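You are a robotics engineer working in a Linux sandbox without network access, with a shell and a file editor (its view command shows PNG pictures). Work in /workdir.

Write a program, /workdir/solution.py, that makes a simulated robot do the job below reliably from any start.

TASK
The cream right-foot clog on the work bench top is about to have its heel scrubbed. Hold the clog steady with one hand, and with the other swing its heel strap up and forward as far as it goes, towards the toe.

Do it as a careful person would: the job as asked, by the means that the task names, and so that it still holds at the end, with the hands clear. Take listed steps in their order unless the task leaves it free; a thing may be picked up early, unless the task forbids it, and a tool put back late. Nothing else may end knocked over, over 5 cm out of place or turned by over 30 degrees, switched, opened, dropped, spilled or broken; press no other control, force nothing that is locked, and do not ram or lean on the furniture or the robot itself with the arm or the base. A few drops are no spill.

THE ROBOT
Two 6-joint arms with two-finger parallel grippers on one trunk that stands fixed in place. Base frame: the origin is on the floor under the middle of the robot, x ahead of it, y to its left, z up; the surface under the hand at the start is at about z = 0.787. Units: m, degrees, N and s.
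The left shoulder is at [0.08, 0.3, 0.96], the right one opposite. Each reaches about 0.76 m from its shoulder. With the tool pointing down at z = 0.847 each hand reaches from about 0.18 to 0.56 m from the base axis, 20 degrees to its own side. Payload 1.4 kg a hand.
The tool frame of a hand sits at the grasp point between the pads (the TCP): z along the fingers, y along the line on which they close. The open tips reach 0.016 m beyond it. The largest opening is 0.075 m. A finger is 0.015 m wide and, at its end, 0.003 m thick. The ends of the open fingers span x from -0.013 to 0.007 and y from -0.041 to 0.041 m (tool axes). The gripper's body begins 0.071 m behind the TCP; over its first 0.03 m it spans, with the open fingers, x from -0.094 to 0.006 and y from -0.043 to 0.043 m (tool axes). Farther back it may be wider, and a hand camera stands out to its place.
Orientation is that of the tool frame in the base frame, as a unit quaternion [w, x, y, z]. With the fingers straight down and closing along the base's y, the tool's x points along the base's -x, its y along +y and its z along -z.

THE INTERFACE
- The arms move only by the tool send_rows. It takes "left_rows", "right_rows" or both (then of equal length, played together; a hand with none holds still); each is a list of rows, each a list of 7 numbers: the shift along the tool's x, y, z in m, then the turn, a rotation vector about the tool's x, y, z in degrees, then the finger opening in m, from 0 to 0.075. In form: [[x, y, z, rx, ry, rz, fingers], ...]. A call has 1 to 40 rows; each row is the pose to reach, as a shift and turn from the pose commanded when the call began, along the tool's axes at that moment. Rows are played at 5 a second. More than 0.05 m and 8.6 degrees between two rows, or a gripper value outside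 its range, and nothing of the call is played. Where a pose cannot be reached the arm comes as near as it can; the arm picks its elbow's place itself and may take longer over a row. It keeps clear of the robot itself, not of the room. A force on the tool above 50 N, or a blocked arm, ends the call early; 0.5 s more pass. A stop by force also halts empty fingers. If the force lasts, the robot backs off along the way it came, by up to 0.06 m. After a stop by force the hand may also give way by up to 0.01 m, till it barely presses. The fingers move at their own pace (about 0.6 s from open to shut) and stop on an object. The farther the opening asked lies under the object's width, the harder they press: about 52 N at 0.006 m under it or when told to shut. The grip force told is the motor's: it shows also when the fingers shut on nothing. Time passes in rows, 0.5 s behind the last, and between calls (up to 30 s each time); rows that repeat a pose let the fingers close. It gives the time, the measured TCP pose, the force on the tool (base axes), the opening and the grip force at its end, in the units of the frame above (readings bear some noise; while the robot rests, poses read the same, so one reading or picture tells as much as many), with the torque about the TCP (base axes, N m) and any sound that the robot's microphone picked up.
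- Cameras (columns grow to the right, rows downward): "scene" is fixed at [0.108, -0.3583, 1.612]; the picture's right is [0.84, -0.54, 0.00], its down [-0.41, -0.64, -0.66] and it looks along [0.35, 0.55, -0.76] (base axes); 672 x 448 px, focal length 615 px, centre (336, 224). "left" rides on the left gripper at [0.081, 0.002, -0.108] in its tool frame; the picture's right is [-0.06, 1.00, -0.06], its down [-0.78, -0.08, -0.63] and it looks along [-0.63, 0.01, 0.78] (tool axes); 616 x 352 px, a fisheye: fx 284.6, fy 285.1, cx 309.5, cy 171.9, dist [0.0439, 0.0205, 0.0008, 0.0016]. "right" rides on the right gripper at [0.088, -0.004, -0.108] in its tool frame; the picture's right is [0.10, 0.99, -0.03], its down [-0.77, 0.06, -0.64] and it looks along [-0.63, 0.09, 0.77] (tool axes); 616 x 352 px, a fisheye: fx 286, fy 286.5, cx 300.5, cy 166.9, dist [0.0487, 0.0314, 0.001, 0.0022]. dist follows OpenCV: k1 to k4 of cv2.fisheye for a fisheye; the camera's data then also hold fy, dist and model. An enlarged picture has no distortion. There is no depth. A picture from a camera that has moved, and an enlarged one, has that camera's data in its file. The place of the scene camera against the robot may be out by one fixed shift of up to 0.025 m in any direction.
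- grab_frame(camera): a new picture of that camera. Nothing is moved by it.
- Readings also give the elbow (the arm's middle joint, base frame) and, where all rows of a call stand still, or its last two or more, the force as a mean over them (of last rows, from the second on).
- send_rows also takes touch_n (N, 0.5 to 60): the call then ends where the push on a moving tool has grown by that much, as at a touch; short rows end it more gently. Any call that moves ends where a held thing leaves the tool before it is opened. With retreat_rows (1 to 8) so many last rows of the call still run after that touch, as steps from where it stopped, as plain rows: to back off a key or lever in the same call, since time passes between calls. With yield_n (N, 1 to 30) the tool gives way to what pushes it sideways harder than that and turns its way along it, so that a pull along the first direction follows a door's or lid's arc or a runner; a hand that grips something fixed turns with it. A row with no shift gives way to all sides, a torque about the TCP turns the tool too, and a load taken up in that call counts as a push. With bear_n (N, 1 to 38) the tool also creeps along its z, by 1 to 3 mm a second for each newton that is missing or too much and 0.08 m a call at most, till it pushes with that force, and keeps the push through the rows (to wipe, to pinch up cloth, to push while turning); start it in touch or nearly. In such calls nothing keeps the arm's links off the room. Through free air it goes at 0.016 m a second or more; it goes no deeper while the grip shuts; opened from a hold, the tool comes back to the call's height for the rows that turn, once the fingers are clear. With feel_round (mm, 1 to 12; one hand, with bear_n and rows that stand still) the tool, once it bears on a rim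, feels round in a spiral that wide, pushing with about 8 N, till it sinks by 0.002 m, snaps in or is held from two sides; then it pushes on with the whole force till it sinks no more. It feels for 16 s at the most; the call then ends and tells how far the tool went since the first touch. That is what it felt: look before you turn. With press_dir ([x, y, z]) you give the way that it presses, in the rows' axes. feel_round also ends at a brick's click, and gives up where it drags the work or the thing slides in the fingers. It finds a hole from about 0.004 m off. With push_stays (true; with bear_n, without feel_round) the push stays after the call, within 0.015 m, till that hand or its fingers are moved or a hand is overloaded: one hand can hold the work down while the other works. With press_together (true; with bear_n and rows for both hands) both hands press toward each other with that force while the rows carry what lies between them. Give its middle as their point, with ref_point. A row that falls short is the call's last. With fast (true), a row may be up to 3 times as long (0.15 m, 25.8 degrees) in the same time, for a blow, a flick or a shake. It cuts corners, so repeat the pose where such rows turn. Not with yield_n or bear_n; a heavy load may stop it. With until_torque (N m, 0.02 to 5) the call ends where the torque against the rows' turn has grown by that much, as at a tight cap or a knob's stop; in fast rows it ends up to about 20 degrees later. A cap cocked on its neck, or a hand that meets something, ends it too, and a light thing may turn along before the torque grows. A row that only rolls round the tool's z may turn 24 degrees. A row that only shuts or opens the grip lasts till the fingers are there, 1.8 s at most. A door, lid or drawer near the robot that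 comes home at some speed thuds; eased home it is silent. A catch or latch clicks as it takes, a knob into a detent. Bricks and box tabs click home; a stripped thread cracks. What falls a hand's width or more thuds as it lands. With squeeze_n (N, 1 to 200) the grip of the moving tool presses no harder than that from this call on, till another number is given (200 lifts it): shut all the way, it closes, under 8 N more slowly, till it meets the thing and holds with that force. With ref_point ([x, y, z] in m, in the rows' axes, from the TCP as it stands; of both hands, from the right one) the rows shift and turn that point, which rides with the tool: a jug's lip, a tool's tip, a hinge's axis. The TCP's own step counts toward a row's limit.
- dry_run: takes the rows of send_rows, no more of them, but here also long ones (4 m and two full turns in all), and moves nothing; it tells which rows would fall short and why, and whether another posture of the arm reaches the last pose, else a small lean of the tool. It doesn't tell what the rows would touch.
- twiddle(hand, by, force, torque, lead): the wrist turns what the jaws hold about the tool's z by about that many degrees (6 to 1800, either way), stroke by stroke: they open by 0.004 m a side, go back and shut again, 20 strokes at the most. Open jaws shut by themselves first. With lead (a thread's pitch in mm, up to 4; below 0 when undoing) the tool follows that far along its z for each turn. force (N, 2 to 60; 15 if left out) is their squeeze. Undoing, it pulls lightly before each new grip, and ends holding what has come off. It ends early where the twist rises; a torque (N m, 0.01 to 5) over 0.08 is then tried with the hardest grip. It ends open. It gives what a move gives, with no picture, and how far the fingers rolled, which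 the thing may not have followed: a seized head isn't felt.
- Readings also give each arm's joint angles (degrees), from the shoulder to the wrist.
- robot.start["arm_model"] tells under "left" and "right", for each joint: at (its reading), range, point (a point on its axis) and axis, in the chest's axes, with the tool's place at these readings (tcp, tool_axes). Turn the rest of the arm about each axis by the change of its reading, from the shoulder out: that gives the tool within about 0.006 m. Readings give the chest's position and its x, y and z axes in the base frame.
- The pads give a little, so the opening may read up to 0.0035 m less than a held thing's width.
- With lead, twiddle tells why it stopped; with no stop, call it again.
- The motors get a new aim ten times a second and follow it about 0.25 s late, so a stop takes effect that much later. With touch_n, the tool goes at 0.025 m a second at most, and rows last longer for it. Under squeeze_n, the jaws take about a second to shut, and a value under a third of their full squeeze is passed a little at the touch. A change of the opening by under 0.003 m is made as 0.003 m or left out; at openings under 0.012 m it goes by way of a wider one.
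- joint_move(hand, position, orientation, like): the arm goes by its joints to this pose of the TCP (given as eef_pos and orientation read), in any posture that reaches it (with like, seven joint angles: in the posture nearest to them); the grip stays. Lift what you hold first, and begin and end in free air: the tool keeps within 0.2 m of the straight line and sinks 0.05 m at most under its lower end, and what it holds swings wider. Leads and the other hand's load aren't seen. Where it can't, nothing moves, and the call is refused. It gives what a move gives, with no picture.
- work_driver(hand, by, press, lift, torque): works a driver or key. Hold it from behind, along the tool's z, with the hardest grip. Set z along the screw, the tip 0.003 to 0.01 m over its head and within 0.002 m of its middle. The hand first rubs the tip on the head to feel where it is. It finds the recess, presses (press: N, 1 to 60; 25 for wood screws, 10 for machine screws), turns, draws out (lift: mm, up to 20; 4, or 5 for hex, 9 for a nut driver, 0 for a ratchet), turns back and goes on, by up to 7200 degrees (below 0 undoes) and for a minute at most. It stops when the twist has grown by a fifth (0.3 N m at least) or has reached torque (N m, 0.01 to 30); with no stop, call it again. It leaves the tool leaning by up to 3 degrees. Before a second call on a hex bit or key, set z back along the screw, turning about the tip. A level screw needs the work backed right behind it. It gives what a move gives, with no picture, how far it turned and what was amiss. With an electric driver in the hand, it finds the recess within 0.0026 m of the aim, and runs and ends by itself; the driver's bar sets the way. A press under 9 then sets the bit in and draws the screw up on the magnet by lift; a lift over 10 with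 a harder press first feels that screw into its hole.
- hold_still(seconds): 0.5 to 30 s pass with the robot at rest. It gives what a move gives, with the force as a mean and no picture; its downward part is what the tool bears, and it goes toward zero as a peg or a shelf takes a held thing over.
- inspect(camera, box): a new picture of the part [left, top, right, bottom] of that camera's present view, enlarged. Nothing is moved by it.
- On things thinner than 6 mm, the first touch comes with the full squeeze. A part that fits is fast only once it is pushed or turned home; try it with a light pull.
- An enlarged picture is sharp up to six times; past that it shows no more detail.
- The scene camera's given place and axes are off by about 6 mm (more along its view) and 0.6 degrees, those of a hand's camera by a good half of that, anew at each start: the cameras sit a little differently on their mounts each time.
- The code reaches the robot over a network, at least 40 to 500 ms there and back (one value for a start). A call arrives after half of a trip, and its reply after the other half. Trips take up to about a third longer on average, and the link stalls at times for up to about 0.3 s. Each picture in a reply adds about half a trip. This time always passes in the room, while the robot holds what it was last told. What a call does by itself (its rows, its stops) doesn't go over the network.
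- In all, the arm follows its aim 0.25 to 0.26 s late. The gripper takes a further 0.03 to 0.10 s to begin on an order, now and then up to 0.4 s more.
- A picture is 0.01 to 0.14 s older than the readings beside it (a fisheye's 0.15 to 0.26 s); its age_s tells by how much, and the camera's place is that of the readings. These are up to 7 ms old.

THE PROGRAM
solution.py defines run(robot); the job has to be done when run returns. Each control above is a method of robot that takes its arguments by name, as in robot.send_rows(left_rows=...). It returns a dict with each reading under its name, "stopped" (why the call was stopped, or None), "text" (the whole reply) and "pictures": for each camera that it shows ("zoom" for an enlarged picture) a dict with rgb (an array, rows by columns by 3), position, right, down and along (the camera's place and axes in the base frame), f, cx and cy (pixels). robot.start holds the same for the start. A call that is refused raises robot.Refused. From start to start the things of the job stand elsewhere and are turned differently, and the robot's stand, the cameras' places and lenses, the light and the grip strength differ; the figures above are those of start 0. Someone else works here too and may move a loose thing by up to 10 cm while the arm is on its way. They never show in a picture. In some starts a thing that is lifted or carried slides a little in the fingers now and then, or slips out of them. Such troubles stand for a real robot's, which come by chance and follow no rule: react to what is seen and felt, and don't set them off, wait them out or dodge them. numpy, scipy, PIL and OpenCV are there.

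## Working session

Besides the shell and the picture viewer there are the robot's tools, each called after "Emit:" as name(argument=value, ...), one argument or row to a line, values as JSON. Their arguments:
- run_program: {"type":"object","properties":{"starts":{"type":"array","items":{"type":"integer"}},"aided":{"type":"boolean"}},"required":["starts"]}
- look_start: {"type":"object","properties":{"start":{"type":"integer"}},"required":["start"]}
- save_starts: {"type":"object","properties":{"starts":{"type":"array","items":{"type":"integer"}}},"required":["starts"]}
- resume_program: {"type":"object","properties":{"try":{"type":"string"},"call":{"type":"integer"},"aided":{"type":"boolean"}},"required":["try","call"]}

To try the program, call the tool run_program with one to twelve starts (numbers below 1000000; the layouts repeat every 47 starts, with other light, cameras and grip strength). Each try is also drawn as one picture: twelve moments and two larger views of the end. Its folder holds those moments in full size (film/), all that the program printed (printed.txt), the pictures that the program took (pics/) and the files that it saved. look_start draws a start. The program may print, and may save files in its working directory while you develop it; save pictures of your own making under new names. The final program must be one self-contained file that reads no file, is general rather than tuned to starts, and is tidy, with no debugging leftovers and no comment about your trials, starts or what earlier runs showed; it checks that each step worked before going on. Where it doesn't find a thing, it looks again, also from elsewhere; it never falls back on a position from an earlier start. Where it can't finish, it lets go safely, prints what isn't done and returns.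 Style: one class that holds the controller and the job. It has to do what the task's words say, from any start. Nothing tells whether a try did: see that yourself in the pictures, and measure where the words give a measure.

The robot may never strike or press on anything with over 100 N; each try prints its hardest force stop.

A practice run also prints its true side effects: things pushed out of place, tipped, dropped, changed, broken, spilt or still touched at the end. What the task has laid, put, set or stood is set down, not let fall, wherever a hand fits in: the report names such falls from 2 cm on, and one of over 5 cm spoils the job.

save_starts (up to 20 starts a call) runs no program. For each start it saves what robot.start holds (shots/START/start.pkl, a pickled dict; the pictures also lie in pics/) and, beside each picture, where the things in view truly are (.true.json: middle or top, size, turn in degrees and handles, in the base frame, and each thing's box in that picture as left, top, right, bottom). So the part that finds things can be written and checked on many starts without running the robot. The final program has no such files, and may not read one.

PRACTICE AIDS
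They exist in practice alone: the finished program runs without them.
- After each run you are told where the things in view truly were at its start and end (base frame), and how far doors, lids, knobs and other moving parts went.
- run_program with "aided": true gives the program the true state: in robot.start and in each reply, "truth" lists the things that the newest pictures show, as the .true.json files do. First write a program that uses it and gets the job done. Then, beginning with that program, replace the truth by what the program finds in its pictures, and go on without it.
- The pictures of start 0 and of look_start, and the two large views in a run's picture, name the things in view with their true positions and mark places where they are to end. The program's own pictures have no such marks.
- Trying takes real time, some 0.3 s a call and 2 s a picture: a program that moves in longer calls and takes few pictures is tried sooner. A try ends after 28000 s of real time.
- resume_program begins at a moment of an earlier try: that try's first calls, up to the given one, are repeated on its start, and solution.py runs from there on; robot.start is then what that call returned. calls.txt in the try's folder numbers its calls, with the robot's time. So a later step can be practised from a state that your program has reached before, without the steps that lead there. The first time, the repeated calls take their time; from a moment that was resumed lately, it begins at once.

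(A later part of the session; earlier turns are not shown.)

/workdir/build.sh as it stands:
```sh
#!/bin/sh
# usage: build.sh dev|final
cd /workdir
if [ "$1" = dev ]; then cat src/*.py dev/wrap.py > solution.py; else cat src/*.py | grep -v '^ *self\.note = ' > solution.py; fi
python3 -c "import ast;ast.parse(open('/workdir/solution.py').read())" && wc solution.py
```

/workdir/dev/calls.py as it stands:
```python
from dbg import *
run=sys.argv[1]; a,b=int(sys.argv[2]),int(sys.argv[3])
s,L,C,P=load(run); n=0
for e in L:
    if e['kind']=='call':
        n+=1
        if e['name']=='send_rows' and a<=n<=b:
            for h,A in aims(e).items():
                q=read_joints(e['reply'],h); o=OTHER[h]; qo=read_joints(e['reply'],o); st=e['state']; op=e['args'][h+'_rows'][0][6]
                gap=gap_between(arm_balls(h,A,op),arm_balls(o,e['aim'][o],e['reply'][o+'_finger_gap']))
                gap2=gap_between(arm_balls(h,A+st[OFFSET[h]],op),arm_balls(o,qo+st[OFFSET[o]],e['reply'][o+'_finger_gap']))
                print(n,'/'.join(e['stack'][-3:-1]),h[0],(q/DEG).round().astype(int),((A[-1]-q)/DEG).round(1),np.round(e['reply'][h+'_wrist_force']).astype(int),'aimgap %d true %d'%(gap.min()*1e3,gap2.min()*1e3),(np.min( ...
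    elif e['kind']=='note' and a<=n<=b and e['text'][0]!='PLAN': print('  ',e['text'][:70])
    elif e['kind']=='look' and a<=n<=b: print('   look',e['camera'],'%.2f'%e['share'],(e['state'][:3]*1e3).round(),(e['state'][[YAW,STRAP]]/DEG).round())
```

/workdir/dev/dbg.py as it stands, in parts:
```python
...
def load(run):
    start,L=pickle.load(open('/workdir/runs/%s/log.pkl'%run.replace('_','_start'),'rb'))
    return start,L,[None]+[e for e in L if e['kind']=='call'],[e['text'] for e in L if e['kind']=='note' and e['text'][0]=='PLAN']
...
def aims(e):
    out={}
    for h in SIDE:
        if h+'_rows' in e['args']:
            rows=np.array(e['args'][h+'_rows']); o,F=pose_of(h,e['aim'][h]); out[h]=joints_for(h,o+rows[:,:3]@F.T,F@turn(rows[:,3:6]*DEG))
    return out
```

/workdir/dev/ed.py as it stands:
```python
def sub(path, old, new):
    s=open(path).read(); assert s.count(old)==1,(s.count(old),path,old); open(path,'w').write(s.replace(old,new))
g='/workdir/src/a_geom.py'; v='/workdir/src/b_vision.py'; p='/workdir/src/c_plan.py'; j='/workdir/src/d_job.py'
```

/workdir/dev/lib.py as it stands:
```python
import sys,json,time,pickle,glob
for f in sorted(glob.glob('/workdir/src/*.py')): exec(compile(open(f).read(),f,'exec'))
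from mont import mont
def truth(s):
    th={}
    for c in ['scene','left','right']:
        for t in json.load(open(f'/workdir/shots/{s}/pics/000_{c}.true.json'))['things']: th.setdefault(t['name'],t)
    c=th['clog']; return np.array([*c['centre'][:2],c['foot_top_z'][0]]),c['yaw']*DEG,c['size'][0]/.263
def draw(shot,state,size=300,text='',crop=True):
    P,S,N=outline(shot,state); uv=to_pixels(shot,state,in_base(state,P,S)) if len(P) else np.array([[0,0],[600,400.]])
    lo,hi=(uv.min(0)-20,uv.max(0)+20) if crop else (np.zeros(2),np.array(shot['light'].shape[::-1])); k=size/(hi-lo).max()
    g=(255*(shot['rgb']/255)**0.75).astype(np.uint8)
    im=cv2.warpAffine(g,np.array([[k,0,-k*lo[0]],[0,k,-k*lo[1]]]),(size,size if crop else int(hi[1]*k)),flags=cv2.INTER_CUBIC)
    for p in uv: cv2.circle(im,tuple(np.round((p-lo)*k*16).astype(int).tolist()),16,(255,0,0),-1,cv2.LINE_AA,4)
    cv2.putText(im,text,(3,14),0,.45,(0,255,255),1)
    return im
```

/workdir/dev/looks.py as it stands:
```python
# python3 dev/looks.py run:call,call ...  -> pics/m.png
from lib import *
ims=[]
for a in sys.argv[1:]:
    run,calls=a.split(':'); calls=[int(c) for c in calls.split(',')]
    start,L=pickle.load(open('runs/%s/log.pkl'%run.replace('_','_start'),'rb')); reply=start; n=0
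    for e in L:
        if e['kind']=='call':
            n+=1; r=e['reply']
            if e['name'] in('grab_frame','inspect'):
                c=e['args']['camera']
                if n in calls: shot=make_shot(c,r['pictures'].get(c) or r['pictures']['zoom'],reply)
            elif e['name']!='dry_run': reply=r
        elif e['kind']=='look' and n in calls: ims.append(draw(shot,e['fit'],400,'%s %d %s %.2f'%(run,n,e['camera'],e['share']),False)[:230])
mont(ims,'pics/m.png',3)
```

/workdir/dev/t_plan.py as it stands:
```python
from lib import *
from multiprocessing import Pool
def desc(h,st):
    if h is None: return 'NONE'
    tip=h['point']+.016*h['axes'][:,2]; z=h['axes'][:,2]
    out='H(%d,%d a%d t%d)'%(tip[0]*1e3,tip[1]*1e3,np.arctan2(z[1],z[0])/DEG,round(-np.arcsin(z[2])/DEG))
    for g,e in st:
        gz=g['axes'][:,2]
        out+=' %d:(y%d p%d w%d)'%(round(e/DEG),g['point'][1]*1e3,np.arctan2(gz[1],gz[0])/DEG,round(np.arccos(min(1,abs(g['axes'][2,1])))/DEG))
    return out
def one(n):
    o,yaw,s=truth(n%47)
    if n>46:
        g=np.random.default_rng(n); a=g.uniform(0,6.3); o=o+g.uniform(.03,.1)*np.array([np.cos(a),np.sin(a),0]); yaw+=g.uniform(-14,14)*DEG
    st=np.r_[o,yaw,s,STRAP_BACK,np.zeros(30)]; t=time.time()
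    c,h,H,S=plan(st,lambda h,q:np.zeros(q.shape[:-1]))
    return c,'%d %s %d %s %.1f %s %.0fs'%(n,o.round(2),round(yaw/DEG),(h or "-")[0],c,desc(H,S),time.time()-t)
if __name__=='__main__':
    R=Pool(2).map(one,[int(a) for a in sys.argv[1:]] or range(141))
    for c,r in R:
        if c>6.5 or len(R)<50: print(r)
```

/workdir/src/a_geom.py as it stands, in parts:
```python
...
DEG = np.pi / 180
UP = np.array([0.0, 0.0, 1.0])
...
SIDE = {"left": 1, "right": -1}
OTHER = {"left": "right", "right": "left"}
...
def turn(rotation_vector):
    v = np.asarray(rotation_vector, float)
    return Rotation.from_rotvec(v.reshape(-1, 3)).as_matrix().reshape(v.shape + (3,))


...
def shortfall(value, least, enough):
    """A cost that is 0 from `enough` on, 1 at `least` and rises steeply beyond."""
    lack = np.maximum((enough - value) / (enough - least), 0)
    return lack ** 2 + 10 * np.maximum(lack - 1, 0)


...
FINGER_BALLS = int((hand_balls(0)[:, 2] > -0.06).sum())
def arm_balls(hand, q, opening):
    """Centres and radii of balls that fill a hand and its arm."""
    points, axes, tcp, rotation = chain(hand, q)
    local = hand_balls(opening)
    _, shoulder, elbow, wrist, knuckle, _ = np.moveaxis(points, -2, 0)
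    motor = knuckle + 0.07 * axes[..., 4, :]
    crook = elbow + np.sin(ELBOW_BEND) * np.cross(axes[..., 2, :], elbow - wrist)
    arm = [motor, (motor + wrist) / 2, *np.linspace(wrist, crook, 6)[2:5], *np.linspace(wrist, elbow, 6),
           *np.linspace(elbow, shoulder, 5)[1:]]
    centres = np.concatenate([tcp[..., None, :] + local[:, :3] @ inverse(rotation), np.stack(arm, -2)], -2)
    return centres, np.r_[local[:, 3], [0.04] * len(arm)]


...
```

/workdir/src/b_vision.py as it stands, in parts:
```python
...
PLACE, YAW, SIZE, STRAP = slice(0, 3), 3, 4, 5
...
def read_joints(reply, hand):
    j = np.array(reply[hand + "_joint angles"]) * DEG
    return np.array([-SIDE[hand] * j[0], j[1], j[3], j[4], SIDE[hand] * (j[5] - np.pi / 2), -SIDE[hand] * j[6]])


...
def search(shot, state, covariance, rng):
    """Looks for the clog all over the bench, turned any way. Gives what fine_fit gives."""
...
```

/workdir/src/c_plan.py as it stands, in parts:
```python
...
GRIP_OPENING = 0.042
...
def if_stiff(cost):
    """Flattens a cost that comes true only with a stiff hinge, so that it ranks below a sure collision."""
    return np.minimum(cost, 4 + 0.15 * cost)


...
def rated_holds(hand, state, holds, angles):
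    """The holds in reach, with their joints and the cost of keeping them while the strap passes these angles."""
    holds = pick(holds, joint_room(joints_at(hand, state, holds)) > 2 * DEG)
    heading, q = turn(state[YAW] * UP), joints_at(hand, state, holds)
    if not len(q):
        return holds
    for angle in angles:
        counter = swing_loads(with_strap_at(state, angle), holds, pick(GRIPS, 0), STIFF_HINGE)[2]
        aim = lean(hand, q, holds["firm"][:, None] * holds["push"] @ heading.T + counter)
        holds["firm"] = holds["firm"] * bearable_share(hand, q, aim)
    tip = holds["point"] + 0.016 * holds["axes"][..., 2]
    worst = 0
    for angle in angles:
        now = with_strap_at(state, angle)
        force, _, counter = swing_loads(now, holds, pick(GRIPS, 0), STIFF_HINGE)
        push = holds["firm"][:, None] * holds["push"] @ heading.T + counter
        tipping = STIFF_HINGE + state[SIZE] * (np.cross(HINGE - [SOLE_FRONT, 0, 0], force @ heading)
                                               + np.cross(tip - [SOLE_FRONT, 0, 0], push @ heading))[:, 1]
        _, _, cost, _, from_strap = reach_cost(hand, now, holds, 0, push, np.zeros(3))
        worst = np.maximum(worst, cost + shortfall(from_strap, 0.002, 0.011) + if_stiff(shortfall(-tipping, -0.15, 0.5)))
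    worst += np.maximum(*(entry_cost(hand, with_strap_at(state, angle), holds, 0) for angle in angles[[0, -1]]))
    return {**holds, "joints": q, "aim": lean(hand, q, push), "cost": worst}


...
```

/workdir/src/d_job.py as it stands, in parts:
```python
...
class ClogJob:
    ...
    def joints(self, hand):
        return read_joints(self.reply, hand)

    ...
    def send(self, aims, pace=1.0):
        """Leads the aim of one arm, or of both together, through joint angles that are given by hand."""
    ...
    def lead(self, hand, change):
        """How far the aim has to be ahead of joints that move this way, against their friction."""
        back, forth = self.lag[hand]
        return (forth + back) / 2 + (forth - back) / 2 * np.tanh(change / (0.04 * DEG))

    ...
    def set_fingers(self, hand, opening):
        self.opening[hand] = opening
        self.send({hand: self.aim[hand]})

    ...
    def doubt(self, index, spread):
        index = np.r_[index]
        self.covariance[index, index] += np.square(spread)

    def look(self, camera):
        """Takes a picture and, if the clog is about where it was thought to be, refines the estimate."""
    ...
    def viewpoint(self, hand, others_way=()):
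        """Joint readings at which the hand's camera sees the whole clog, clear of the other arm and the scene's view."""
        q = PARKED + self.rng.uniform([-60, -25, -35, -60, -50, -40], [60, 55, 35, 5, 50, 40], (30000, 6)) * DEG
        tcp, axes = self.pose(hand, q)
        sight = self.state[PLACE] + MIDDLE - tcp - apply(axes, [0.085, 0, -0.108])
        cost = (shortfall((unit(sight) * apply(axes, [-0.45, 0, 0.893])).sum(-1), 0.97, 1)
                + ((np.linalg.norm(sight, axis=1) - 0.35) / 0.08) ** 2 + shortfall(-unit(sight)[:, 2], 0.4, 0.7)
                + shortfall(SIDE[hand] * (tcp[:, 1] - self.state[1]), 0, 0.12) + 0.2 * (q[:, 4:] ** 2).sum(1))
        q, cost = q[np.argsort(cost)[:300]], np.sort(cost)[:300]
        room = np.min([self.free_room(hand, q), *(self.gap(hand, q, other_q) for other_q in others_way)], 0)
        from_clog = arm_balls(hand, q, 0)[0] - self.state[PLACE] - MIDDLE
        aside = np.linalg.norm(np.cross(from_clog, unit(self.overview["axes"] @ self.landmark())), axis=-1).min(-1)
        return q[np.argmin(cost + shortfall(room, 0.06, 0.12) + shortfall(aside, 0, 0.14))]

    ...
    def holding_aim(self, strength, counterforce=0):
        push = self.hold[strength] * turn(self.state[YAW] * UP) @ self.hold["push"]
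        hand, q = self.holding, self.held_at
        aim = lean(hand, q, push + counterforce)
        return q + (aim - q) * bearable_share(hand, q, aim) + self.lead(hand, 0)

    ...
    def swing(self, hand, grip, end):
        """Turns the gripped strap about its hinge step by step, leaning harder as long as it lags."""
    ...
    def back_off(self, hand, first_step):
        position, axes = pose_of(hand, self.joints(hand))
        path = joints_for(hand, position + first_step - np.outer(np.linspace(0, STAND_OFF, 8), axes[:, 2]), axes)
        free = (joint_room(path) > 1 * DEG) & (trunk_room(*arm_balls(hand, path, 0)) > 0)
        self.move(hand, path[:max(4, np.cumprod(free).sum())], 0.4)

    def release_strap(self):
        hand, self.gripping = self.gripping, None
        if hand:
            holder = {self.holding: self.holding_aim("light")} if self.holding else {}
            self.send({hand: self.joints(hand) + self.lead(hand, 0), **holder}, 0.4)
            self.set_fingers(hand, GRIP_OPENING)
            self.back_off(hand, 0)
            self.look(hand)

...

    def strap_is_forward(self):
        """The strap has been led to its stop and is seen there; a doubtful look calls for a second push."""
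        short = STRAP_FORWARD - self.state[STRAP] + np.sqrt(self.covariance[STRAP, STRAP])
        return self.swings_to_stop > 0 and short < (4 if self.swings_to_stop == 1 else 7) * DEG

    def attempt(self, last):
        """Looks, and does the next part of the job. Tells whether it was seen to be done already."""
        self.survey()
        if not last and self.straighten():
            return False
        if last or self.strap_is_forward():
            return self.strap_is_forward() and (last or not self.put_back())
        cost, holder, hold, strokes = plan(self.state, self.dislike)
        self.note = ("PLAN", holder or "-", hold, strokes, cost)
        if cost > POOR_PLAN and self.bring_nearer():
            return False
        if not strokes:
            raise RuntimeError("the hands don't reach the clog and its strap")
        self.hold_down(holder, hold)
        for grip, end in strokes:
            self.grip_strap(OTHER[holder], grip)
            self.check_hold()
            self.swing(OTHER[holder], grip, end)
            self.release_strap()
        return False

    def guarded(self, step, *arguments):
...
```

Emit:
run_program(
  starts=[2013,2014,2015,2016,2017,2018,2019,2020,2021,2022,2023,2024],
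  aided=true,
)

```text
start 2013: the program ran to its end; ended at 185 s after 120 calls; force stops 0; side effects: none; picture: runs/037_start2013/film.png
truly, at the start (base frame, m): clog middle [0.545, -0.131, 0.744], turned 166.0 degrees; right heel strap middle [0.617, -0.147, 0.769], turned to 22.0 degrees (shut 8.0, open 135.0)
truly, at the end (base frame, m): clog middle [0.546, -0.136, 0.744], turned 163.0 degrees; right heel strap middle [0.53, -0.129, 0.787], turned to 135.0 degrees (shut 8.0, open 135.0)
truly, parts that move: right heel strap turns from 8 (shut) to 135 (open) degrees: 22 at the start, 22 to 135 on the way, 135 at the end; polish drawer slides from 0 (shut) to 316 (open) mm: 0 at the start, 0 to 0 on the way, 0 at the end; brush drawer slides from 0 (shut) to 316 (open) mm: 44.4 at the start, 44.4 to 44.4 on the way, 44.4 at the end
The heel strap is right forward.

start 2014: the program ran to its end; ended at 245 s after 130 calls; force stops 0; side effects: none; picture: runs/037_start2014/film.png
truly, at the start (base frame, m): clog middle [0.563, 0.044, 0.785], turned 164.0 degrees; right heel strap middle [0.638, 0.025, 0.811], turned to 22.0 degrees (shut 8.0, open 135.0)
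truly, at the end (base frame, m): clog middle [0.564, 0.045, 0.785], turned 163.0 degrees; right heel strap middle [0.548, 0.052, 0.83], turned to 135.0 degrees (shut 8.0, open 135.0)
truly, parts that move: right heel strap turns from 8 (shut) to 135 (open) degrees: 22 at the start, 22 to 135 on the way, 135 at the end; brush drawer slides from 0 (shut) to 331 (open) mm: 0 at the start, 0 to 0 on the way, 0 at the end; polish drawer slides from 0 (shut) to 331 (open) mm: 0 at the start, 0 to 0 on the way, 0 at the end
The heel strap is right forward.

start 2015: the program ran to its end; ended at 139 s after 73 calls; force stops 0; side effects: none; picture: runs/037_start2015/film.png
truly, at the start (base frame, m): clog middle [0.401, 0.07, 0.85], turned -57.0 degrees; right heel strap middle [0.353, 0.138, 0.878], turned to 22.0 degrees (shut 8.0, open 135.0); brush drawer middle [0.519, 0.352, 0.679], slid to 0.0536 (shut 0.0, open 0.358); polish drawer middle [0.519, -0.233, 0.679], slid to 0.0 (shut 0.0, open 0.358)
truly, at the end (base frame, m): clog middle [0.462, 0.02, 0.85], turned -49.0 degrees; right heel strap middle [0.473, 0.005, 0.899], turned to 135.0 degrees (shut 8.0, open 135.0)
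truly, parts that move: right heel strap turns from 8 (shut) to 135 (open) degrees: 22 at the start, 22 to 135 on the way, 135 at the end; brush drawer slides from 0 (shut) to 358 (open) mm: 53.6 at the start, 53.6 to 53.6 on the way, 53.6 at the end; polish drawer slides from 0 (shut) to 358 (open) mm: 0 at the start, 0 to 0 on the way, 0 at the end
Setback: the clog isn't seen where it was
The heel strap is right forward.

start 2016: the program ran to its end; ended at 127 s after 76 calls; force stops 0; side effects: none; picture: runs/037_start2016/film.png
truly, at the start (base frame, m): clog middle [0.694, -0.008, 0.769], turned 37.0 degrees; right heel strap middle [0.63, -0.059, 0.797], turned to 22.0 degrees (shut 8.0, open 135.0)
truly, at the end (base frame, m): clog middle [0.694, -0.006, 0.769], turned 38.0 degrees; right heel strap middle [0.71, 0.004, 0.818], turned to 135.0 degrees (shut 8.0, open 135.0)
truly, parts that move: right heel strap turns from 8 (shut) to 135 (open) degrees: 22 at the start, 21.8 to 135 on the way, 135 at the end; polish drawer slides from 0 (shut) to 355 (open) mm: 0 at the start, 0 to 0 on the way, 0 at the end
The heel strap is right forward.

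start 2017: the program ran to its end; ended at 184 s after 104 calls; force stops 0; side effects: none; picture: runs/037_start2017/film.png
truly, at the start (base frame, m): clog middle [0.535, -0.163, 0.769], turned 43.0 degrees; right heel strap middle [0.481, -0.217, 0.795], turned to 22.0 degrees (shut 8.0, open 135.0)
truly, at the end (base frame, m): clog middle [0.529, -0.245, 0.769], turned 41.0 degrees; right heel strap middle [0.544, -0.235, 0.814], turned to 135.0 degrees (shut 8.0, open 135.0)
truly, parts that move: right heel strap turns from 8 (shut) to 135 (open) degrees: 22 at the start, 22 to 135 on the way, 135 at the end; polish drawer slides from 0 (shut) to 327 (open) mm: 0 at the start, 0 to 0 on the way, 0 at the end
Setback: the clog isn't seen where it was
The heel strap is right forward.

start 2018: the program ran to its end; ended at 189 s after 90 calls; force stops 0; side effects: none; picture: runs/037_start2018/film.png
truly, at the start (base frame, m): clog middle [0.394, -0.154, 0.758], turned -75.0 degrees; right heel strap middle [0.373, -0.081, 0.784], turned to 22.0 degrees (shut 8.0, open 135.0)
truly, at the end (base frame, m): clog middle [0.387, -0.152, 0.758], turned -82.0 degrees; right heel strap middle [0.387, -0.169, 0.803], turned to 135.0 degrees (shut 8.0, open 135.0)
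truly, parts that move: right heel strap turns from 8 (shut) to 135 (open) degrees: 22 at the start, 21.5 to 135 on the way, 135 at the end; polish drawer slides from 0 (shut) to 327 (open) mm: 0 at the start, 0 to 0 on the way, 0 at the end; brush drawer slides from 0 (shut) to 327 (open) mm: 0 at the start, 0 to 0 on the way, 0 at the end
The heel strap is right forward.

start 2019: the program ran to its end; ended at 229 s after 135 calls; force stops 0; side effects: none; picture: runs/037_start2019/film.png
truly, at the start (base frame, m): clog middle [0.556, -0.146, 0.731], turned -109.0 degrees; right heel strap middle [0.579, -0.073, 0.757], turned to 22.0 degrees (shut 8.0, open 135.0); polish drawer middle [0.52, -0.177, 0.581], slid to 0.0 (shut 0.0, open 0.329)
truly, at the end (base frame, m): clog middle [0.563, -0.116, 0.731], turned -117.0 degrees; right heel strap middle [0.554, -0.131, 0.776], turned to 135.0 degrees (shut 8.0, open 135.0)
truly, parts that move: right heel strap turns from 8 (shut) to 135 (open) degrees: 22 at the start, 22 to 135 on the way, 135 at the end; polish drawer slides from 0 (shut) to 329 (open) mm: 0 at the start, 0 to 0 on the way, 0 at the end
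Setback: the clog isn't seen where it was
Setback: stopped in row 1 (right hand): the held thing left the tool; the commanded pose is now the measured one
The heel strap is right forward.

start 2020: the program ran to its end; ended at 272 s after 133 calls; force stops 0; side effects: none; picture: runs/037_start2020/film.png
truly, at the start (base frame, m): clog middle [0.43, -0.062, 0.846], turned -138.0 degrees; right heel strap middle [0.491, -0.005, 0.875], turned to 22.0 degrees (shut 8.0, open 135.0)
truly, at the end (base frame, m): clog middle [0.426, -0.056, 0.846], turned -140.0 degrees; right heel strap middle [0.41, -0.067, 0.896], turned to 135.0 degrees (shut 8.0, open 135.0)
truly, parts that move: right heel strap turns from 8 (shut) to 135 (open) degrees: 22 at the start, 22 to 135 on the way, 135 at the end; polish drawer slides from 0 (shut) to 358 (open) mm: 0 at the start, 0 to 0 on the way, 0 at the end; brush drawer slides from 0 (shut) to 358 (open) mm: 0 at the start, 0 to 0 on the way, 0 at the end
Setback: out of reach, approached as far as the arm can: row 13 (row 13: the arm would meet the other arm; short by 0.008 m and 3.0 degrees)
The heel strap is right forward.

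start 2021: the program ran to its end; ended at 119 s after 74 calls; force stops 0; side effects: none; picture: runs/037_start2021/film.png
truly, at the start (base frame, m): clog middle [0.5, 0.026, 0.836], turned -4.0 degrees; right heel strap middle [0.417, 0.029, 0.865], turned to 22.0 degrees (shut 8.0, open 135.0); shoe brush middle [0.815, -0.256, 0.799], turned 31.0 degrees
truly, at the end (base frame, m): clog middle [0.5, 0.024, 0.836], turned -5.0 degrees; right heel strap middle [0.519, 0.02, 0.886], turned to 135.0 degrees (shut 8.0, open 135.0)
truly, parts that move: right heel strap turns from 8 (shut) to 135 (open) degrees: 22 at the start, 21.9 to 135 on the way, 135 at the end
The heel strap is right forward.

start 2022: the program ran to its end; ended at 116 s after 75 calls; force stops 0; side effects: none; picture: runs/037_start2022/film.png
truly, at the start (base frame, m): clog middle [0.756, -0.116, 0.778], turned -71.0 degrees; right heel strap middle [0.73, -0.047, 0.803], turned to 22.0 degrees (shut 8.0, open 135.0)
truly, at the end (base frame, m): clog middle [0.759, -0.115, 0.778], turned -67.0 degrees; right heel strap middle [0.764, -0.131, 0.822], turned to 135.0 degrees (shut 8.0, open 135.0)
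truly, parts that move: right heel strap turns from 8 (shut) to 135 (open) degrees: 22 at the start, 21.7 to 135 on the way, 135 at the end; polish drawer slides from 0 (shut) to 318 (open) mm: 0 at the start, 0 to 0 on the way, 0 at the end; brush drawer slides from 0 (shut) to 318 (open) mm: 0 at the start, 0 to 0 on the way, 0 at the end; flip lid turns from 0 (shut) to 175 (open) degrees: 172 at the start, 172 to 172 on the way, 172 at the end
The heel strap is right forward.

start 2023: the program ran to its end; ended at 173 s after 102 calls; force stops 0; side effects: none; picture: runs/037_start2023/film.png
truly, at the start (base frame, m): clog middle [0.5, 0.025, 0.873], turned 151.0 degrees; right heel strap middle [0.573, -0.014, 0.902], turned to 22.0 degrees (shut 8.0, open 135.0); brush drawer middle [0.572, 0.314, 0.698], slid to 0.0669 (shut 0.0, open 0.358); polish drawer middle [0.578, -0.272, 0.698], slid to 0.0 (shut 0.0, open 0.358)
truly, at the end (base frame, m): clog middle [0.551, -0.038, 0.873], turned 153.0 degrees; right heel strap middle [0.535, -0.028, 0.923], turned to 135.0 degrees (shut 8.0, open 135.0)
truly, parts that move: right heel strap turns from 8 (shut) to 135 (open) degrees: 22 at the start, 22 to 135 on the way, 135 at the end; brush drawer slides from 0 (shut) to 358 (open) mm: 66.9 at the start, 66.9 to 66.9 on the way, 66.9 at the end; polish drawer slides from 0 (shut) to 358 (open) mm: 0 at the start, 0 to 0 on the way, 0 at the end
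Setback: out of reach, approached as far as the arm can: row 1 (row 1: the arm would meet the other arm; short by 0.003 m and 2.0 degrees)
Setback: the clog isn't seen where it was
The heel strap is right forward.

start 2024: the program ran to its end; ended at 154 s after 92 calls; force stops 0; side effects: none; picture: runs/037_start2024/film.png
truly, at the start (base frame, m): clog middle [0.456, -0.203, 0.67], turned 100.0 degrees; right heel strap middle [0.471, -0.275, 0.695], turned to 22.0 degrees (shut 8.0, open 135.0)
truly, at the end (base frame, m): clog middle [0.466, -0.197, 0.67], turned 105.0 degrees; right heel strap middle [0.464, -0.18, 0.714], turned to 135.0 degrees (shut 8.0, open 135.0)
truly, parts that move: right heel strap turns from 8 (shut) to 135 (open) degrees: 22 at the start, 22 to 135 on the way, 135 at the end; polish drawer slides from 0 (shut) to 314 (open) mm: 0 at the start, 0 to 0 on the way, 0 at the end; brush drawer slides from 0 (shut) to 314 (open) mm: 0 at the start, 0 to 0 on the way, 0 at the end
The heel strap is right forward.
```

```bash
cd /workdir && export OMP_NUM_THREADS=1 OPENBLAS_NUM_THREADS=1 && LIM=900 python3 dev/sum.py $(ls -dv runs/037_*)
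```

```text
2013: l 7.9 H(4,0 a160 t50) 50:(y33 p-94 w10) 80:(y38 p-77 w10) [s58 tilt1 mv2 yw2 tq1.9 F13 g19-20] [s84 tilt0 mv3 yw2 tq1.8 F15 g19-19] r 3.7 H(-115,7 a-102 t18) 122:(y-36 p81 w20) 135:(y-29 p64 w10) [s124 tilt1 mv3 yw1 tq1.3 F17 g18-19] [s135 tilt0 mv1 yw3 tq1.4 F10 g20-20] <118 off [5]> <120 off [5]> | fit0.59 T2.0 est135 true135 n120 184s
2014: l 5.5 H(4,0 a180 t50) 51:(y37 p-87 w10) 80:(y38 p-77 w0) [s54 tilt2 mv1 yw1 tq2.0 F15 g19-19] [s85 tilt0 mv1 yw1 tq1.9 F11 g19-20] r 2.6 H(-118,0 a-85 t18) 110:(y-41 p73 w20) 135:(y-26 p44 w0) [s118 tilt0 mv1 yw0 tq1.6 F11 g19-19] [s135 tilt0 mv0 yw0 tq1.6 F15 g21-22] <128 off [2]> <130 off [2]> | fit0.71 T2.3 est133 true135 n130 244s
2015: l 3.0 H(4,0 a-40 t65) 80:(y-44 p61 w20) (13 glide MOVED 77 9) (14 BADLOOK left 0.19) <14 clog isn't seen where it was> l 3.4 H(-115,-2 a-50 t26) 135:(y-30 p54 w0) [s135 tilt1 mv2 yw1 tq1.1 F9 g23-23] <71 off [83, 4]> <73 off [83, 4]> | fit0.54 T0.6 est135 true135 n73 138s
2016: r 3.6 H(-113,0 a35 t18) 79:(y35 p-64 w0) 135:(y27 p-89 w10) [s79 tilt1 mv2 yw1 tq0.7 F9 g21-21] [s135 tilt1 mv2 yw1 tq0.9 F11 g22-23] <74 off [2]> <76 off [2]> | fit0.68 T0.3 est134 true135 n76 127s
2017: r 4.2 H(4,0 a40 t50) 55:(y37 p-87 w10) (11 glide MOVED 56 -4) (12 BADLOOK right 0.12) <12 clog isn't seen where it was> (13 release_clog MOVED 25 -1) r 4.1 H(4,0 a40 t50) 55:(y38 p-77 w10) [s54 tilt0 mv2 yw2 tq1.7 F12 g19-22] r 1.9 H(-113,0 a35 t26) 135:(y27 p-79 w10) [s135 tilt2 mv1 yw1 tq1.7 F14 g20-22] <102 off [82, 4]> <104 off [82, 4]> | fit0.65 T2.2 est136 true135 n104 183s
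2018: r 4.0 H(4,0 a180 t50) 80:(y-40 p9 w0) [s88 tilt0 mv0 yw0 tq0.3 F13 g19-19] (47 travel MOVED 4 -4) l 1.1 H(-112,0 a0 t26) 135:(y-31 p33 w20) [s135 tilt0 mv3 yw3 tq0.7 F16 g19-22] <88 off [9]> <90 off [9]> | fit0.83 T1.5 est134 true135 n90 188s
2019: r 3.3 H(4,0 a180 t50) 80:(y-41 p63 w0) [s83 tilt0 mv1 yw2 tq2.1 F9 g20-20] l 1.3 H(-115,2 a50 t26) 135:(y-29 p64 w10) (50 travel MOVED 29 0) (51 BADLOOK right 0.43) <51 clog isn't seen where it was> l 1.4 H(-113,0 a35 t18) 135:(y-29 p64 w10) [s84 tilt6 mv11 yw7 tq0.4 F7 g0-20] <82 stopped in row 1 (right hand): held thing left tool; command> (83 release_strap MOVED 20 -9) (86 BADLOOK right 0.43) (87 release_clog MOVED 5 -3) (88 back_off MOVED 20 0) l 2.0 H(-115,2 a50 t26) 135:(y-31 p34 w0) [s135 tilt1 mv1 yw1 tq1.8 F13 g21-21] <133 off [30, 12]> <135 off [30, 12]> | fit0.72 T2.1 est134 true135 n135 228s
2020: r 3.2 H(4,0 a180 t50) 80:(y-41 p73 w0) [s82 tilt3 mv5 yw3 tq2.4 F12 g21-22] l 2.0 H(-109,-7 a40 t26) 107:(y-41 p62 w20) 135:(y-32 p23 w10) <65 out of reach, approached as far as arm can: row 13 (row 13: > l 2.0 H(-109,-7 a40 t26) 108:(y-39 p62 w20) 135:(y-32 p23 w10) (95 set_fingers MOVED 4 -1) [s112 tilt1 mv1 yw2 tq2.1 F13 g20-20] [s135 tilt0 mv0 yw0 tq1.6 F13 g22-25] <131 off [8]> <133 off [8]> | fit0.52 T2.5 est134 true135 n133 271s
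2021: l 3.4 H(-115,-2 a-50 t26) 93:(y-41 p73 w10) 135:(y-35 p90 w10) [s92 tilt1 mv1 yw1 tq0.7 F8 g21-21] [s135 tilt0 mv0 yw0 tq0.7 F8 g22-22] <72 off [3]> <74 off [3]> | fit0.64 T0.4 est133 true135 n74 119s
2022: l 10.5 H(-109,-7 a40 t18) 64:(y-43 p82 w30) 135:(y-29 p74 w10) [s60 tilt2 mv1 yw1 tq0.4 F7 g16-16] [s135 tilt2 mv2 yw2 tq0.6 F15 g20-20] <73 off [4]> <75 off [4]> | fit0.66 T0.3 est135 true135 n75 116s
2023: l 3.3 H(4,0 a180 t50) 80:(y38 p-77 w0) [s73 tilt2 mv2 yw2 tq2.0 F13 g21-22] <40 out of reach, approached as far as arm can: row 1 (row 1: ar> (49 travel MOVED 80 -1) (50 BADLOOK right 0.21) <50 clog isn't seen where it was> l 2.4 H(44,0 a140 t35) 135:(y29 p-59 w10) [s135 tilt1 mv2 yw3 tq1.9 F13 g22-24] <100 off [82, 3]> <102 off [82, 3]> | fit0.57 T2.5 est136 true135 n102 172s
2024: l 5.9 H(4,0 a160 t35) 80:(y36 p-44 w0) [s86 tilt2 mv3 yw3 tq1.7 F8 g19-19] l 2.8 H(36,0 a160 t20) 135:(y29 p-60 w30) [s135 tilt3 mv7 yw7 tq1.7 F19 g18-20] (85 back_off MOVED 6 -2) <90 off [12]> <92 off [12]> | fit0.80 T2.5 est133 true135 n92 154s
```

```bash
cd /workdir/dev && export OMP_NUM_THREADS=1 OPENBLAS_NUM_THREADS=1 && cat dbg.py sw.py; python3 calls.py 037_2019 72 88; python3 sw.py 037_2019 78 88;  python3 calls.py 037_2020 62 66; python3 calls.py 037_2023 38 41
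```

```text
from lib import *
np.set_printoptions(precision=3,suppress=True,linewidth=150)
def load(run):
    start,L=pickle.load(open('/workdir/runs/%s/log.pkl'%run.replace('_','_start'),'rb'))
    return start,L,[None]+[e for e in L if e['kind']=='call'],[e['text'] for e in L if e['kind']=='note' and e['text'][0]=='PLAN']
def jobat(run,n):
    start,L,C,P=load(run)
    class R: pass
    R.start=[c for c in C[1:n+1] if c['name']=='send_rows'][-1]['reply']
    j=ClogJob(R); j.state=C[n+1]['state'].copy(); j.covariance=C[n+1]['cov'].copy(); j.opening={h:R.start[h+'_finger_gap'] for h in SIDE}; j.aim=C[n+1]['aim']
    return j
def aims(e):
    out={}
    for h in SIDE:
        if h+'_rows' in e['args']:
            rows=np.array(e['args'][h+'_rows']); o,F=pose_of(h,e['aim'][h]); out[h]=joints_for(h,o+rows[:,:3]@F.T,F@turn(rows[:,3:6]*DEG))
    return out
from dbg import *
run=sys.argv[1]; a,b=int(sys.argv[2]),int(sys.argv[3])
s,L,C,P=load(run); n=0; T={}
for e in L:
    if e['kind']=='call':
        n+=1; r=e['reply']; T.update({x['name']:x for x in r.get('truth',[])})
        if a<=n<=b and e['name']=='send_rows':
            c,st=T['clog'],T['right heel strap']; H=turn(c['yaw']*DEG*UP); out='\n%d %s s%.0f t%d (%d %d %d)'%(n,e['stack'][-1],st['now'],c['tilt'],c['centre'][0]*1e3,c['centre'][1]*1e3,c['yaw'])
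            for h in aims(e):
                F=-np.array(r[h+'_wrist_force']); M=-np.array(r[h+'_moment']); tcp=pose_of(h,read_joints(r,h)+e['state'][OFFSET[h]])[0]
                out+=' %s F%s M%s g%.0f'%(h[0],(F@H).round().astype(int),((M+np.cross(tcp-st['pivot'],F))@H).round(1),r[h+'_finger_gap']*1e3)
            print(' '.join(out.split(' ')).replace('  ',' '),end='')
    elif e['kind']=='note' and a<=n<=b and e['text'][0]!='PLAN': print(' |',e['text'].replace('want ','')[:50],end='')
    elif e['kind']=='look' and a<=n<=b: print(' |look %.2f s%.0f'%(e['share'],e['state'][STRAP]/DEG),end='')
print()
   look right 0.78 [ 576. -119.  695.] [252.  84.]
73 reach_in/glide r [ 42  50  85  14 -60  36] [-0.2  0.8  0.1 -0.2  0.4 -0.1] [0 1 1] aimgap 29 true 28 [52 49 14]
   look right 0.72 [ 575. -120.  695.] [252.  84.]
75 reach_in/glide r [ 40  51  84  10 -60  34] [-0.3  0.5 -0.2 -0.6  0.4  0. ] [-4 -3  2] aimgap 34 true 26 [52 42  7]
   look right 0.76 [ 575. -120.  695.] [252.  84.]
77 reach_in/glide r [ 38  53  84   6 -58  31] [-0.3  1.  -0.5 -0.4  0.2 -0.2] [-4 -3  0] aimgap 32 true 23 [52 30  8]
   look right 0.74 [ 575. -121.  695.] [252.  84.]
79 reach_in/trim r [ 38  53  84   7 -58  31] [-0.1  0.1 -0.3  0.2  0.6  0. ] [-2 -1  0] aimgap 34 true 25 [52 34 10]
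   want miss 2
80 attempt/grip_strap r [ 38  53  84   6 -57  32] [-0.1  0.1 -0.1  0.3 -0.5 -0.2] [-1 -2  0] aimgap 34 true 25 [52 34 -3]
81 guarded/attempt l [-21  71  85 -37 -50  96] [ 1.3  5.9  3.6 15.8  7.  -3.5] [ 0 -4 14] aimgap 42 true 58 [-102   13   65]
81 guarded/attempt r [ 38  53  84   6 -58  32] [-1.8 -0.5  0.5 -0.3 -3.4  1.3] [2 8 0] aimgap 36 true 33 [44 33 -4]
   want 84 now 85 torque 1.2 holder 14
82 guarded/attempt l [-20  71  86 -39 -51  97] [ 1.3  6.2  2.8 18.3 10.5 -4.4] [-3  2  2] aimgap 93 true 94 [-105   97  106]
82 guarded/attempt r [ 37  52  84   4 -58  34] [-3.9 -4.5  9.3 -4.9 -0.8  5.8] [ 0 -1  1] aimgap 92 true 65 [32 35  5]
   SETBACK stopped in row 1 (right hand): the held thing left the tool; t
83 guarded l [-20  71  84 -37 -48  95] [-1.4  1.7  1.4  4.8 -0.7  0.1] [3 2 3] aimgap 34 true 48 [-11  -2  63]
83 guarded r [ 37  52  84   4 -58  34] [-0.   0.1 -0.2 -0.2  0.  -0. ] [-2 -1  0] aimgap 33 true 43 [48 34 -4]
84 guarded/release_strap r [ 37  52  84   4 -59  34] [-0.   0.1 -0.2 -0.1  0.2 -0. ] [-2 -3  0] aimgap 43 true 44 [48 36  4]
85 release_strap/back_off r [ 44  47  86  19 -63  46] [ 0.2 -0.9 -0.6  0.5 -0.5  0.7] [ 1 -2 -2] aimgap 28 true 43 [52 44  3]
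   look right 0.43 [ 575. -121.  695.] [252.  84.]
87 guarded l [-20  71  84 -36 -48  95] [-0.2  0.3  0.4 -1.  -0.5  0.3] [-3  1  3] aimgap 29 true 40 [-1 -2 63]
88 release_clog/back_off l [-14  60  98 -32 -51  99] [ 0.4 -1.2  0.8 -4.1 -2.9  1.2] [ 3 -1 -3] aimgap 28 true 39 [42  4 62]
 |look 0.74 s84
79 move s83 t0 (575 -116 -110) r F[-1 1 0] M[-0.2 -0.1 -0. ] g42 | miss 2
80 set_fingers s83 t0 (574 -117 -110) r F[-3 0 0] M[-0.1 -0.2 -0. ] g20
81 swing s84 t0 (575 -117 -109) l F[ -4 -1 -14] M[ 0.2 -1.3 -0.1] g0 r F[8 0 0] M[0.1 1.1 0.2] g20 | 84 now 85 torque 1.2 holder 14
82 swing s84 t6 (585 -119 -103) l F[ 1 3 -2] M[-0.1 -0.2 -0.3] g0 r F[-1 0 -1] M[ 0. -0.2 -0.1] g0 | SETBACK stopped in row 1 (right hand): the held th
83 release_strap s84 t14 (576 -105 -112) l F[ 3 -2 -3] M[-0.1 -0.3 0.3] g0 r F[-2 2 0] M[-0.1 -0.2 -0. ] g0
84 set_fingers s84 t14 (575 -103 -113) r F[-3 1 0] M[-0.1 -0.3 -0. ] g42
85 move s84 t14 (574 -104 -113) r F[-2 -2 2] M[ 0.1 -0.2 -0.2] g42 |look 0.43 s84
87 release_clog s84 t11 (570 -105 -116) l F[ 0 3 -3] M[-0. -0.3 -0.3] g0
88 move s84 t0 (564 -115 -116) l F[ 0 -3 3] M[-0.1 0.5 0.5] g0
62 hold_down/glide l [-14  59  66  35 -63 -20] [ 0.   0.2  0.1 -0.5  0.4 -0.1] [1 0 0] aimgap 156 true 159 [45 -1 70]
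63 guarded/attempt l [-14  59  66  35 -62 -20] [-0.2  1.3  0.5  0.6  3.3  1.1] [4 1 4] aimgap 157 true 160 [22 -3 70]
   want rest [-0.  0. -3.]
64 stand_before/travel r [ 62  33  72  73 -57  77] [ 1.1  5.4 -3.1  0.5 -4.7 12.4] [1 4 2] aimgap 10 true 14 [40 72 48]
65 stand_before/travel r [ 57   5  95  73 -26 -12] [-0.6 -0.8 -0.3  0.5  0.9 -0.5] [-2  0  0] aimgap 43 true 41 [46 89 59]
   SETBACK out of reach, approached as far as the arm can: row 13 (row 13
66 guarded l [-14  59  66  35 -62 -20] [-0.2 -0.4 -0.2 -0.1  0.3 -0.1] [-7  0  1] aimgap 160 true 155 [31 -3 70]
38 guarded/attempt l [-38  24  96  20   4  41] [ 0.2  7.5  4.8  7.6 -4.8 -1.7] [-6  4 22] aimgap 20 true 45 [-17  -8  68]
38 guarded/attempt r [ 18  29 114 -38  40   6] [ 3.1  1.2  1.9  1.9  4.9 -8.6] [ 8 -5  5] aimgap 17 true 10 [14 -2 16]
   want 73 now 64 torque 2.5 holder 18
39 guarded/attempt l [-38  24  96  20   4  41] [ 0.2  7.5  4.8  7.6 -4.8 -1.7] [-6  4 23] aimgap 16 true 32 [-17  -8  67]
39 guarded/attempt r [ 20  26 117 -39  37   0] [ 3.   1.2  2.3  3.3  3.8 -9.4] [ 6 -4  7] aimgap 8 true -4 [11 -2 16]
   want 80 now 70 torque 2.5 holder 18
40 guarded/attempt l [-38  24  96  20   4  41] [ 0.1  7.5  4.9  8.  -4.8 -1.7] [-6  4 23] aimgap 8 true 32 [-18  -9  67]
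40 guarded/attempt r [ 20  26 117 -39  37   0] [  5.2  -0.8   6.    3.2  -1.7 -16.9] [ 6 -5  6] aimgap 5 true -13 [ 8 -2 16]
   SETBACK out of reach, approached as far as the arm can: row 1 (row 1: 
41 guarded l [-38  22  96  20   5  41] [ 0.1  2.8  1.9  4.7 -1.5 -0.7] [-1  0  8] aimgap 7 true 37 [ -8 -10  58]
41 guarded r [ 19  27 116 -38  37   3] [ 0.7 -0.2  0.4 -0.1  0.4 -3.3] [-4 -1  1] aimgap 8 true -3 [14 -2 -1]
```

```bash
cd /workdir && export OMP_NUM_THREADS=1 OPENBLAS_NUM_THREADS=1 && python3 dev/looks.py 037_2019:78,86 >/dev/null; cd dev; python3 - <<'E'
from dbg import *
s,L,C,P=load('037_2019'); print(C[82]['reply']['text'][:330])
# nearest balls in arm-to-arm refusals
import glob
for f in sorted(glob.glob('/workdir/runs/0[23]*/log.pkl')):
    run=f.split('/')[-2].replace('start','')
    if int(run[:3])<29: continue
    s,L,C,P=load(run)
    for n,e in enumerate(C):
        m=e and re.search(r'row (\d+): the arm would meet the other arm; short by (\S+) m and (\S+)',e['reply']['text'])
        if not m: continue
        A=aims(e); k=int(m[1])-1; q={h:(A[h][k] if h in A else e['aim'][h]) for h in SIDE}; qm={h:(A[h][k] if h in A else read_joints(e['reply'],h)) for h in SIDE}
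        out='%s %d %s short %s %s'%(run,n,e['stack'][-3:],m[2],m[3])
        for Q in (q,qm):
            (a,ra),(b,rb)=[arm_balls(h,Q[h],e['reply'][h+'_finger_gap']) for h in SIDE]
            D=np.linalg.norm(a[:,None]-b,axis=-1)-ra[:,None]-rb; i,jj=np.unravel_index(D.argmin(),D.shape); out+=' gap %d balls %d %d'%(D.min()*1e3,i-FINGER_BALLS,jj-FINGER_BALLS)
        print(out)
E
```

```text
time_s: 134.6
left_eef_pos: [0.604, -0.0015, 0.7529]
left_orientation: [0.596, 0.773, 0.217, 0.006]
left_wrist_force: [-3.1, 1.5, 2.3]
left_moment: [-0.06, -0.07, -0.04]
left_finger_gap: 0.0
left_grip_force: 42.2
left_joint angles: [19.6, 70.9, 0.0, 85.6, -39.2, 39.1, -96.7]
left_elbow: [0.314, 0.21, 1.0471]
right_eef_pos: [0.55
029_25 60 ['guarded', 'attempt', 'swing'] short 0.001 4.0 gap -21 balls -4 1 gap -21 balls -4 1
033_66 69 ['survey', 'travel', 'move'] short 0.014 2.0 gap 5 balls -8 12 gap 9 balls -8 12
036_2010 50 ['release_strap', 'back_off', 'move'] short 0.016 0.0 gap 1 balls 21 12 gap 9 balls 21 12
037_2020 64 ['stand_before', 'travel', 'move'] short 0.008 3.0 gap 19 balls 22 12 gap 20 balls 22 12
037_2023 40 ['guarded', 'attempt', 'swing'] short 0.003 2.0 gap 6 balls 12 1 gap 6 balls 12 1
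```

View /workdir/pics/m.png

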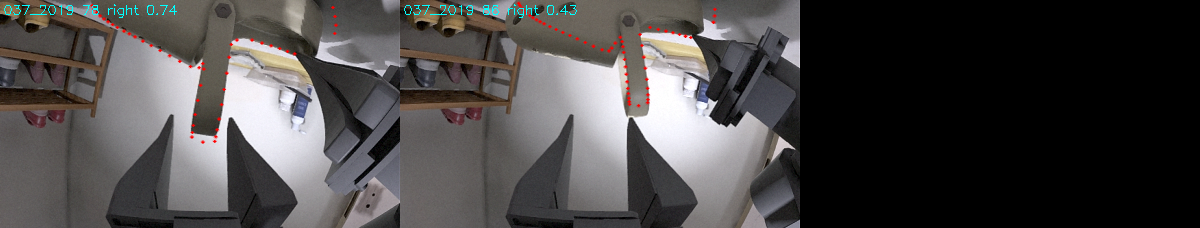

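```bash
cd /workdir/dev && export OMP_NUM_THREADS=1 OPENBLAS_NUM_THREADS=1 && python3 t_plan.py $(seq 0 46) | awk '{print $1, $0}' | sed 's/\[.*\]//' | awk '{printf "%s:%s ", $1, $5}' > /tmp/before.txt; python3 - <<'E'
from ed import *
s=open(j).read(); a=s.index('    def release_strap('); b=s.index('    def strap_is_forward')
open(j,'w').write(s[:a]+'''    def ease(self, keep_holding=False):
        """Takes the lean off both arms, or all but the holding hand's light one."""
        aims = {hand: self.joints(hand) + self.lead(hand, 0) for hand in SIDE}
        if keep_holding:
            aims[self.holding] = self.holding_aim("light")
        self.send(aims, 0.4)

    def release_strap(self, keep_holding=False):
        hand, self.gripping = self.gripping, None
        if hand:
            self.guarded(self.ease, keep_holding)
            self.set_fingers(hand, GRIP_OPENING)
            self.back_off(hand, 0)
            self.look(hand)

    def release_clog(self):
        hand, self.holding = self.holding, None
        if hand:
            self.guarded(self.ease)
            self.back_off(hand, -1.2 * turn(self.state[YAW] * UP) @ self.hold["last_step"])
            self.doubt((0, 1, YAW), (0.004, 0.004, 2 * DEG))

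'''+s[b:])
sub(j,'''            self.swing(OTHER[holder], grip, end)
            self.release_strap()
''','''            self.swing(OTHER[holder], grip, end)
            self.release_strap(keep_holding=True)
''')
sub(g,'np.r_[local[:, 3], [0.04] * len(arm)]','np.r_[local[:, 3], 0.052, [0.04] * (len(arm) - 1)]')
sub(p,'''        worst = np.maximum(worst, cost + shortfall(from_strap, 0.002, 0.011) + if_stiff(shortfall(-tipping, -0.15, 0.5)))
''','''        cost += shortfall(from_strap, 0.002, 0.011) + if_stiff(shortfall(-tipping, -0.15, 0.5))
        worst = np.maximum(worst, cost)
''')
sub(j,'''"""Joint readings at which the hand's camera sees the whole clog, clear of the other arm and the scene's view."""''','''"""Joint readings for a view of the whole clog, out of the way of the other arm and of the scene camera."""''')
E
python3 t_plan.py $(seq 0 46) | awk '{print $1, $0}' | sed 's/\[.*\]//' | awk '{printf "%s:%s ", $1, $5}' > /tmp/after.txt; cat /tmp/before.txt; echo; cat /tmp/after.txt
```

```text
0:2.9 1:9.5 2:3.4 3:5.3 4:2.7 5:2.9 6:3.0 7:3.4 8:7.1 9:3.1 10:4.0 11:5.7 12:2.7 13:5.9 14:3.8 15:4.0 16:3.6 17:3.7 18:2.7 19:4.4 20:2.5 21:7.0 22:3.3 23:2.9 24:2.4 25:3.4 26:3.2 27:3.3 28:2.5 29:3.3 30:7.5 31:2.8 32:5.5 33:3.3 34:3.8 35:3.0 36:4.0 37:4.2 38:4.0 39:6.6 40:5.8 41:3.1 42:3.3 43:3.9 44:3.7 45:2.8 46:2.9 
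0:2.9 1:9.5 2:3.4 3:5.3 4:2.7 5:2.9 6:3.0 7:3.4 8:7.1 9:3.1 10:4.0 11:5.7 12:2.8 13:5.9 14:3.8 15:4.0 16:3.6 17:3.7 18:2.7 19:4.6 20:2.5 21:7.0 22:3.3 23:2.9 24:2.5 25:3.4 26:3.2 27:3.3 28:2.5 29:3.3 30:7.5 31:2.8 32:5.5 33:3.3 34:3.8 35:3.0 36:4.0 37:4.2 38:4.0 39:6.7 40:5.8 41:3.1 42:3.3 43:3.9 44:3.7 45:2.8 46:2.9 
```

```bash
cd /workdir && ./build.sh dev
```

```text
 1292  8286 67088 solution.py
```

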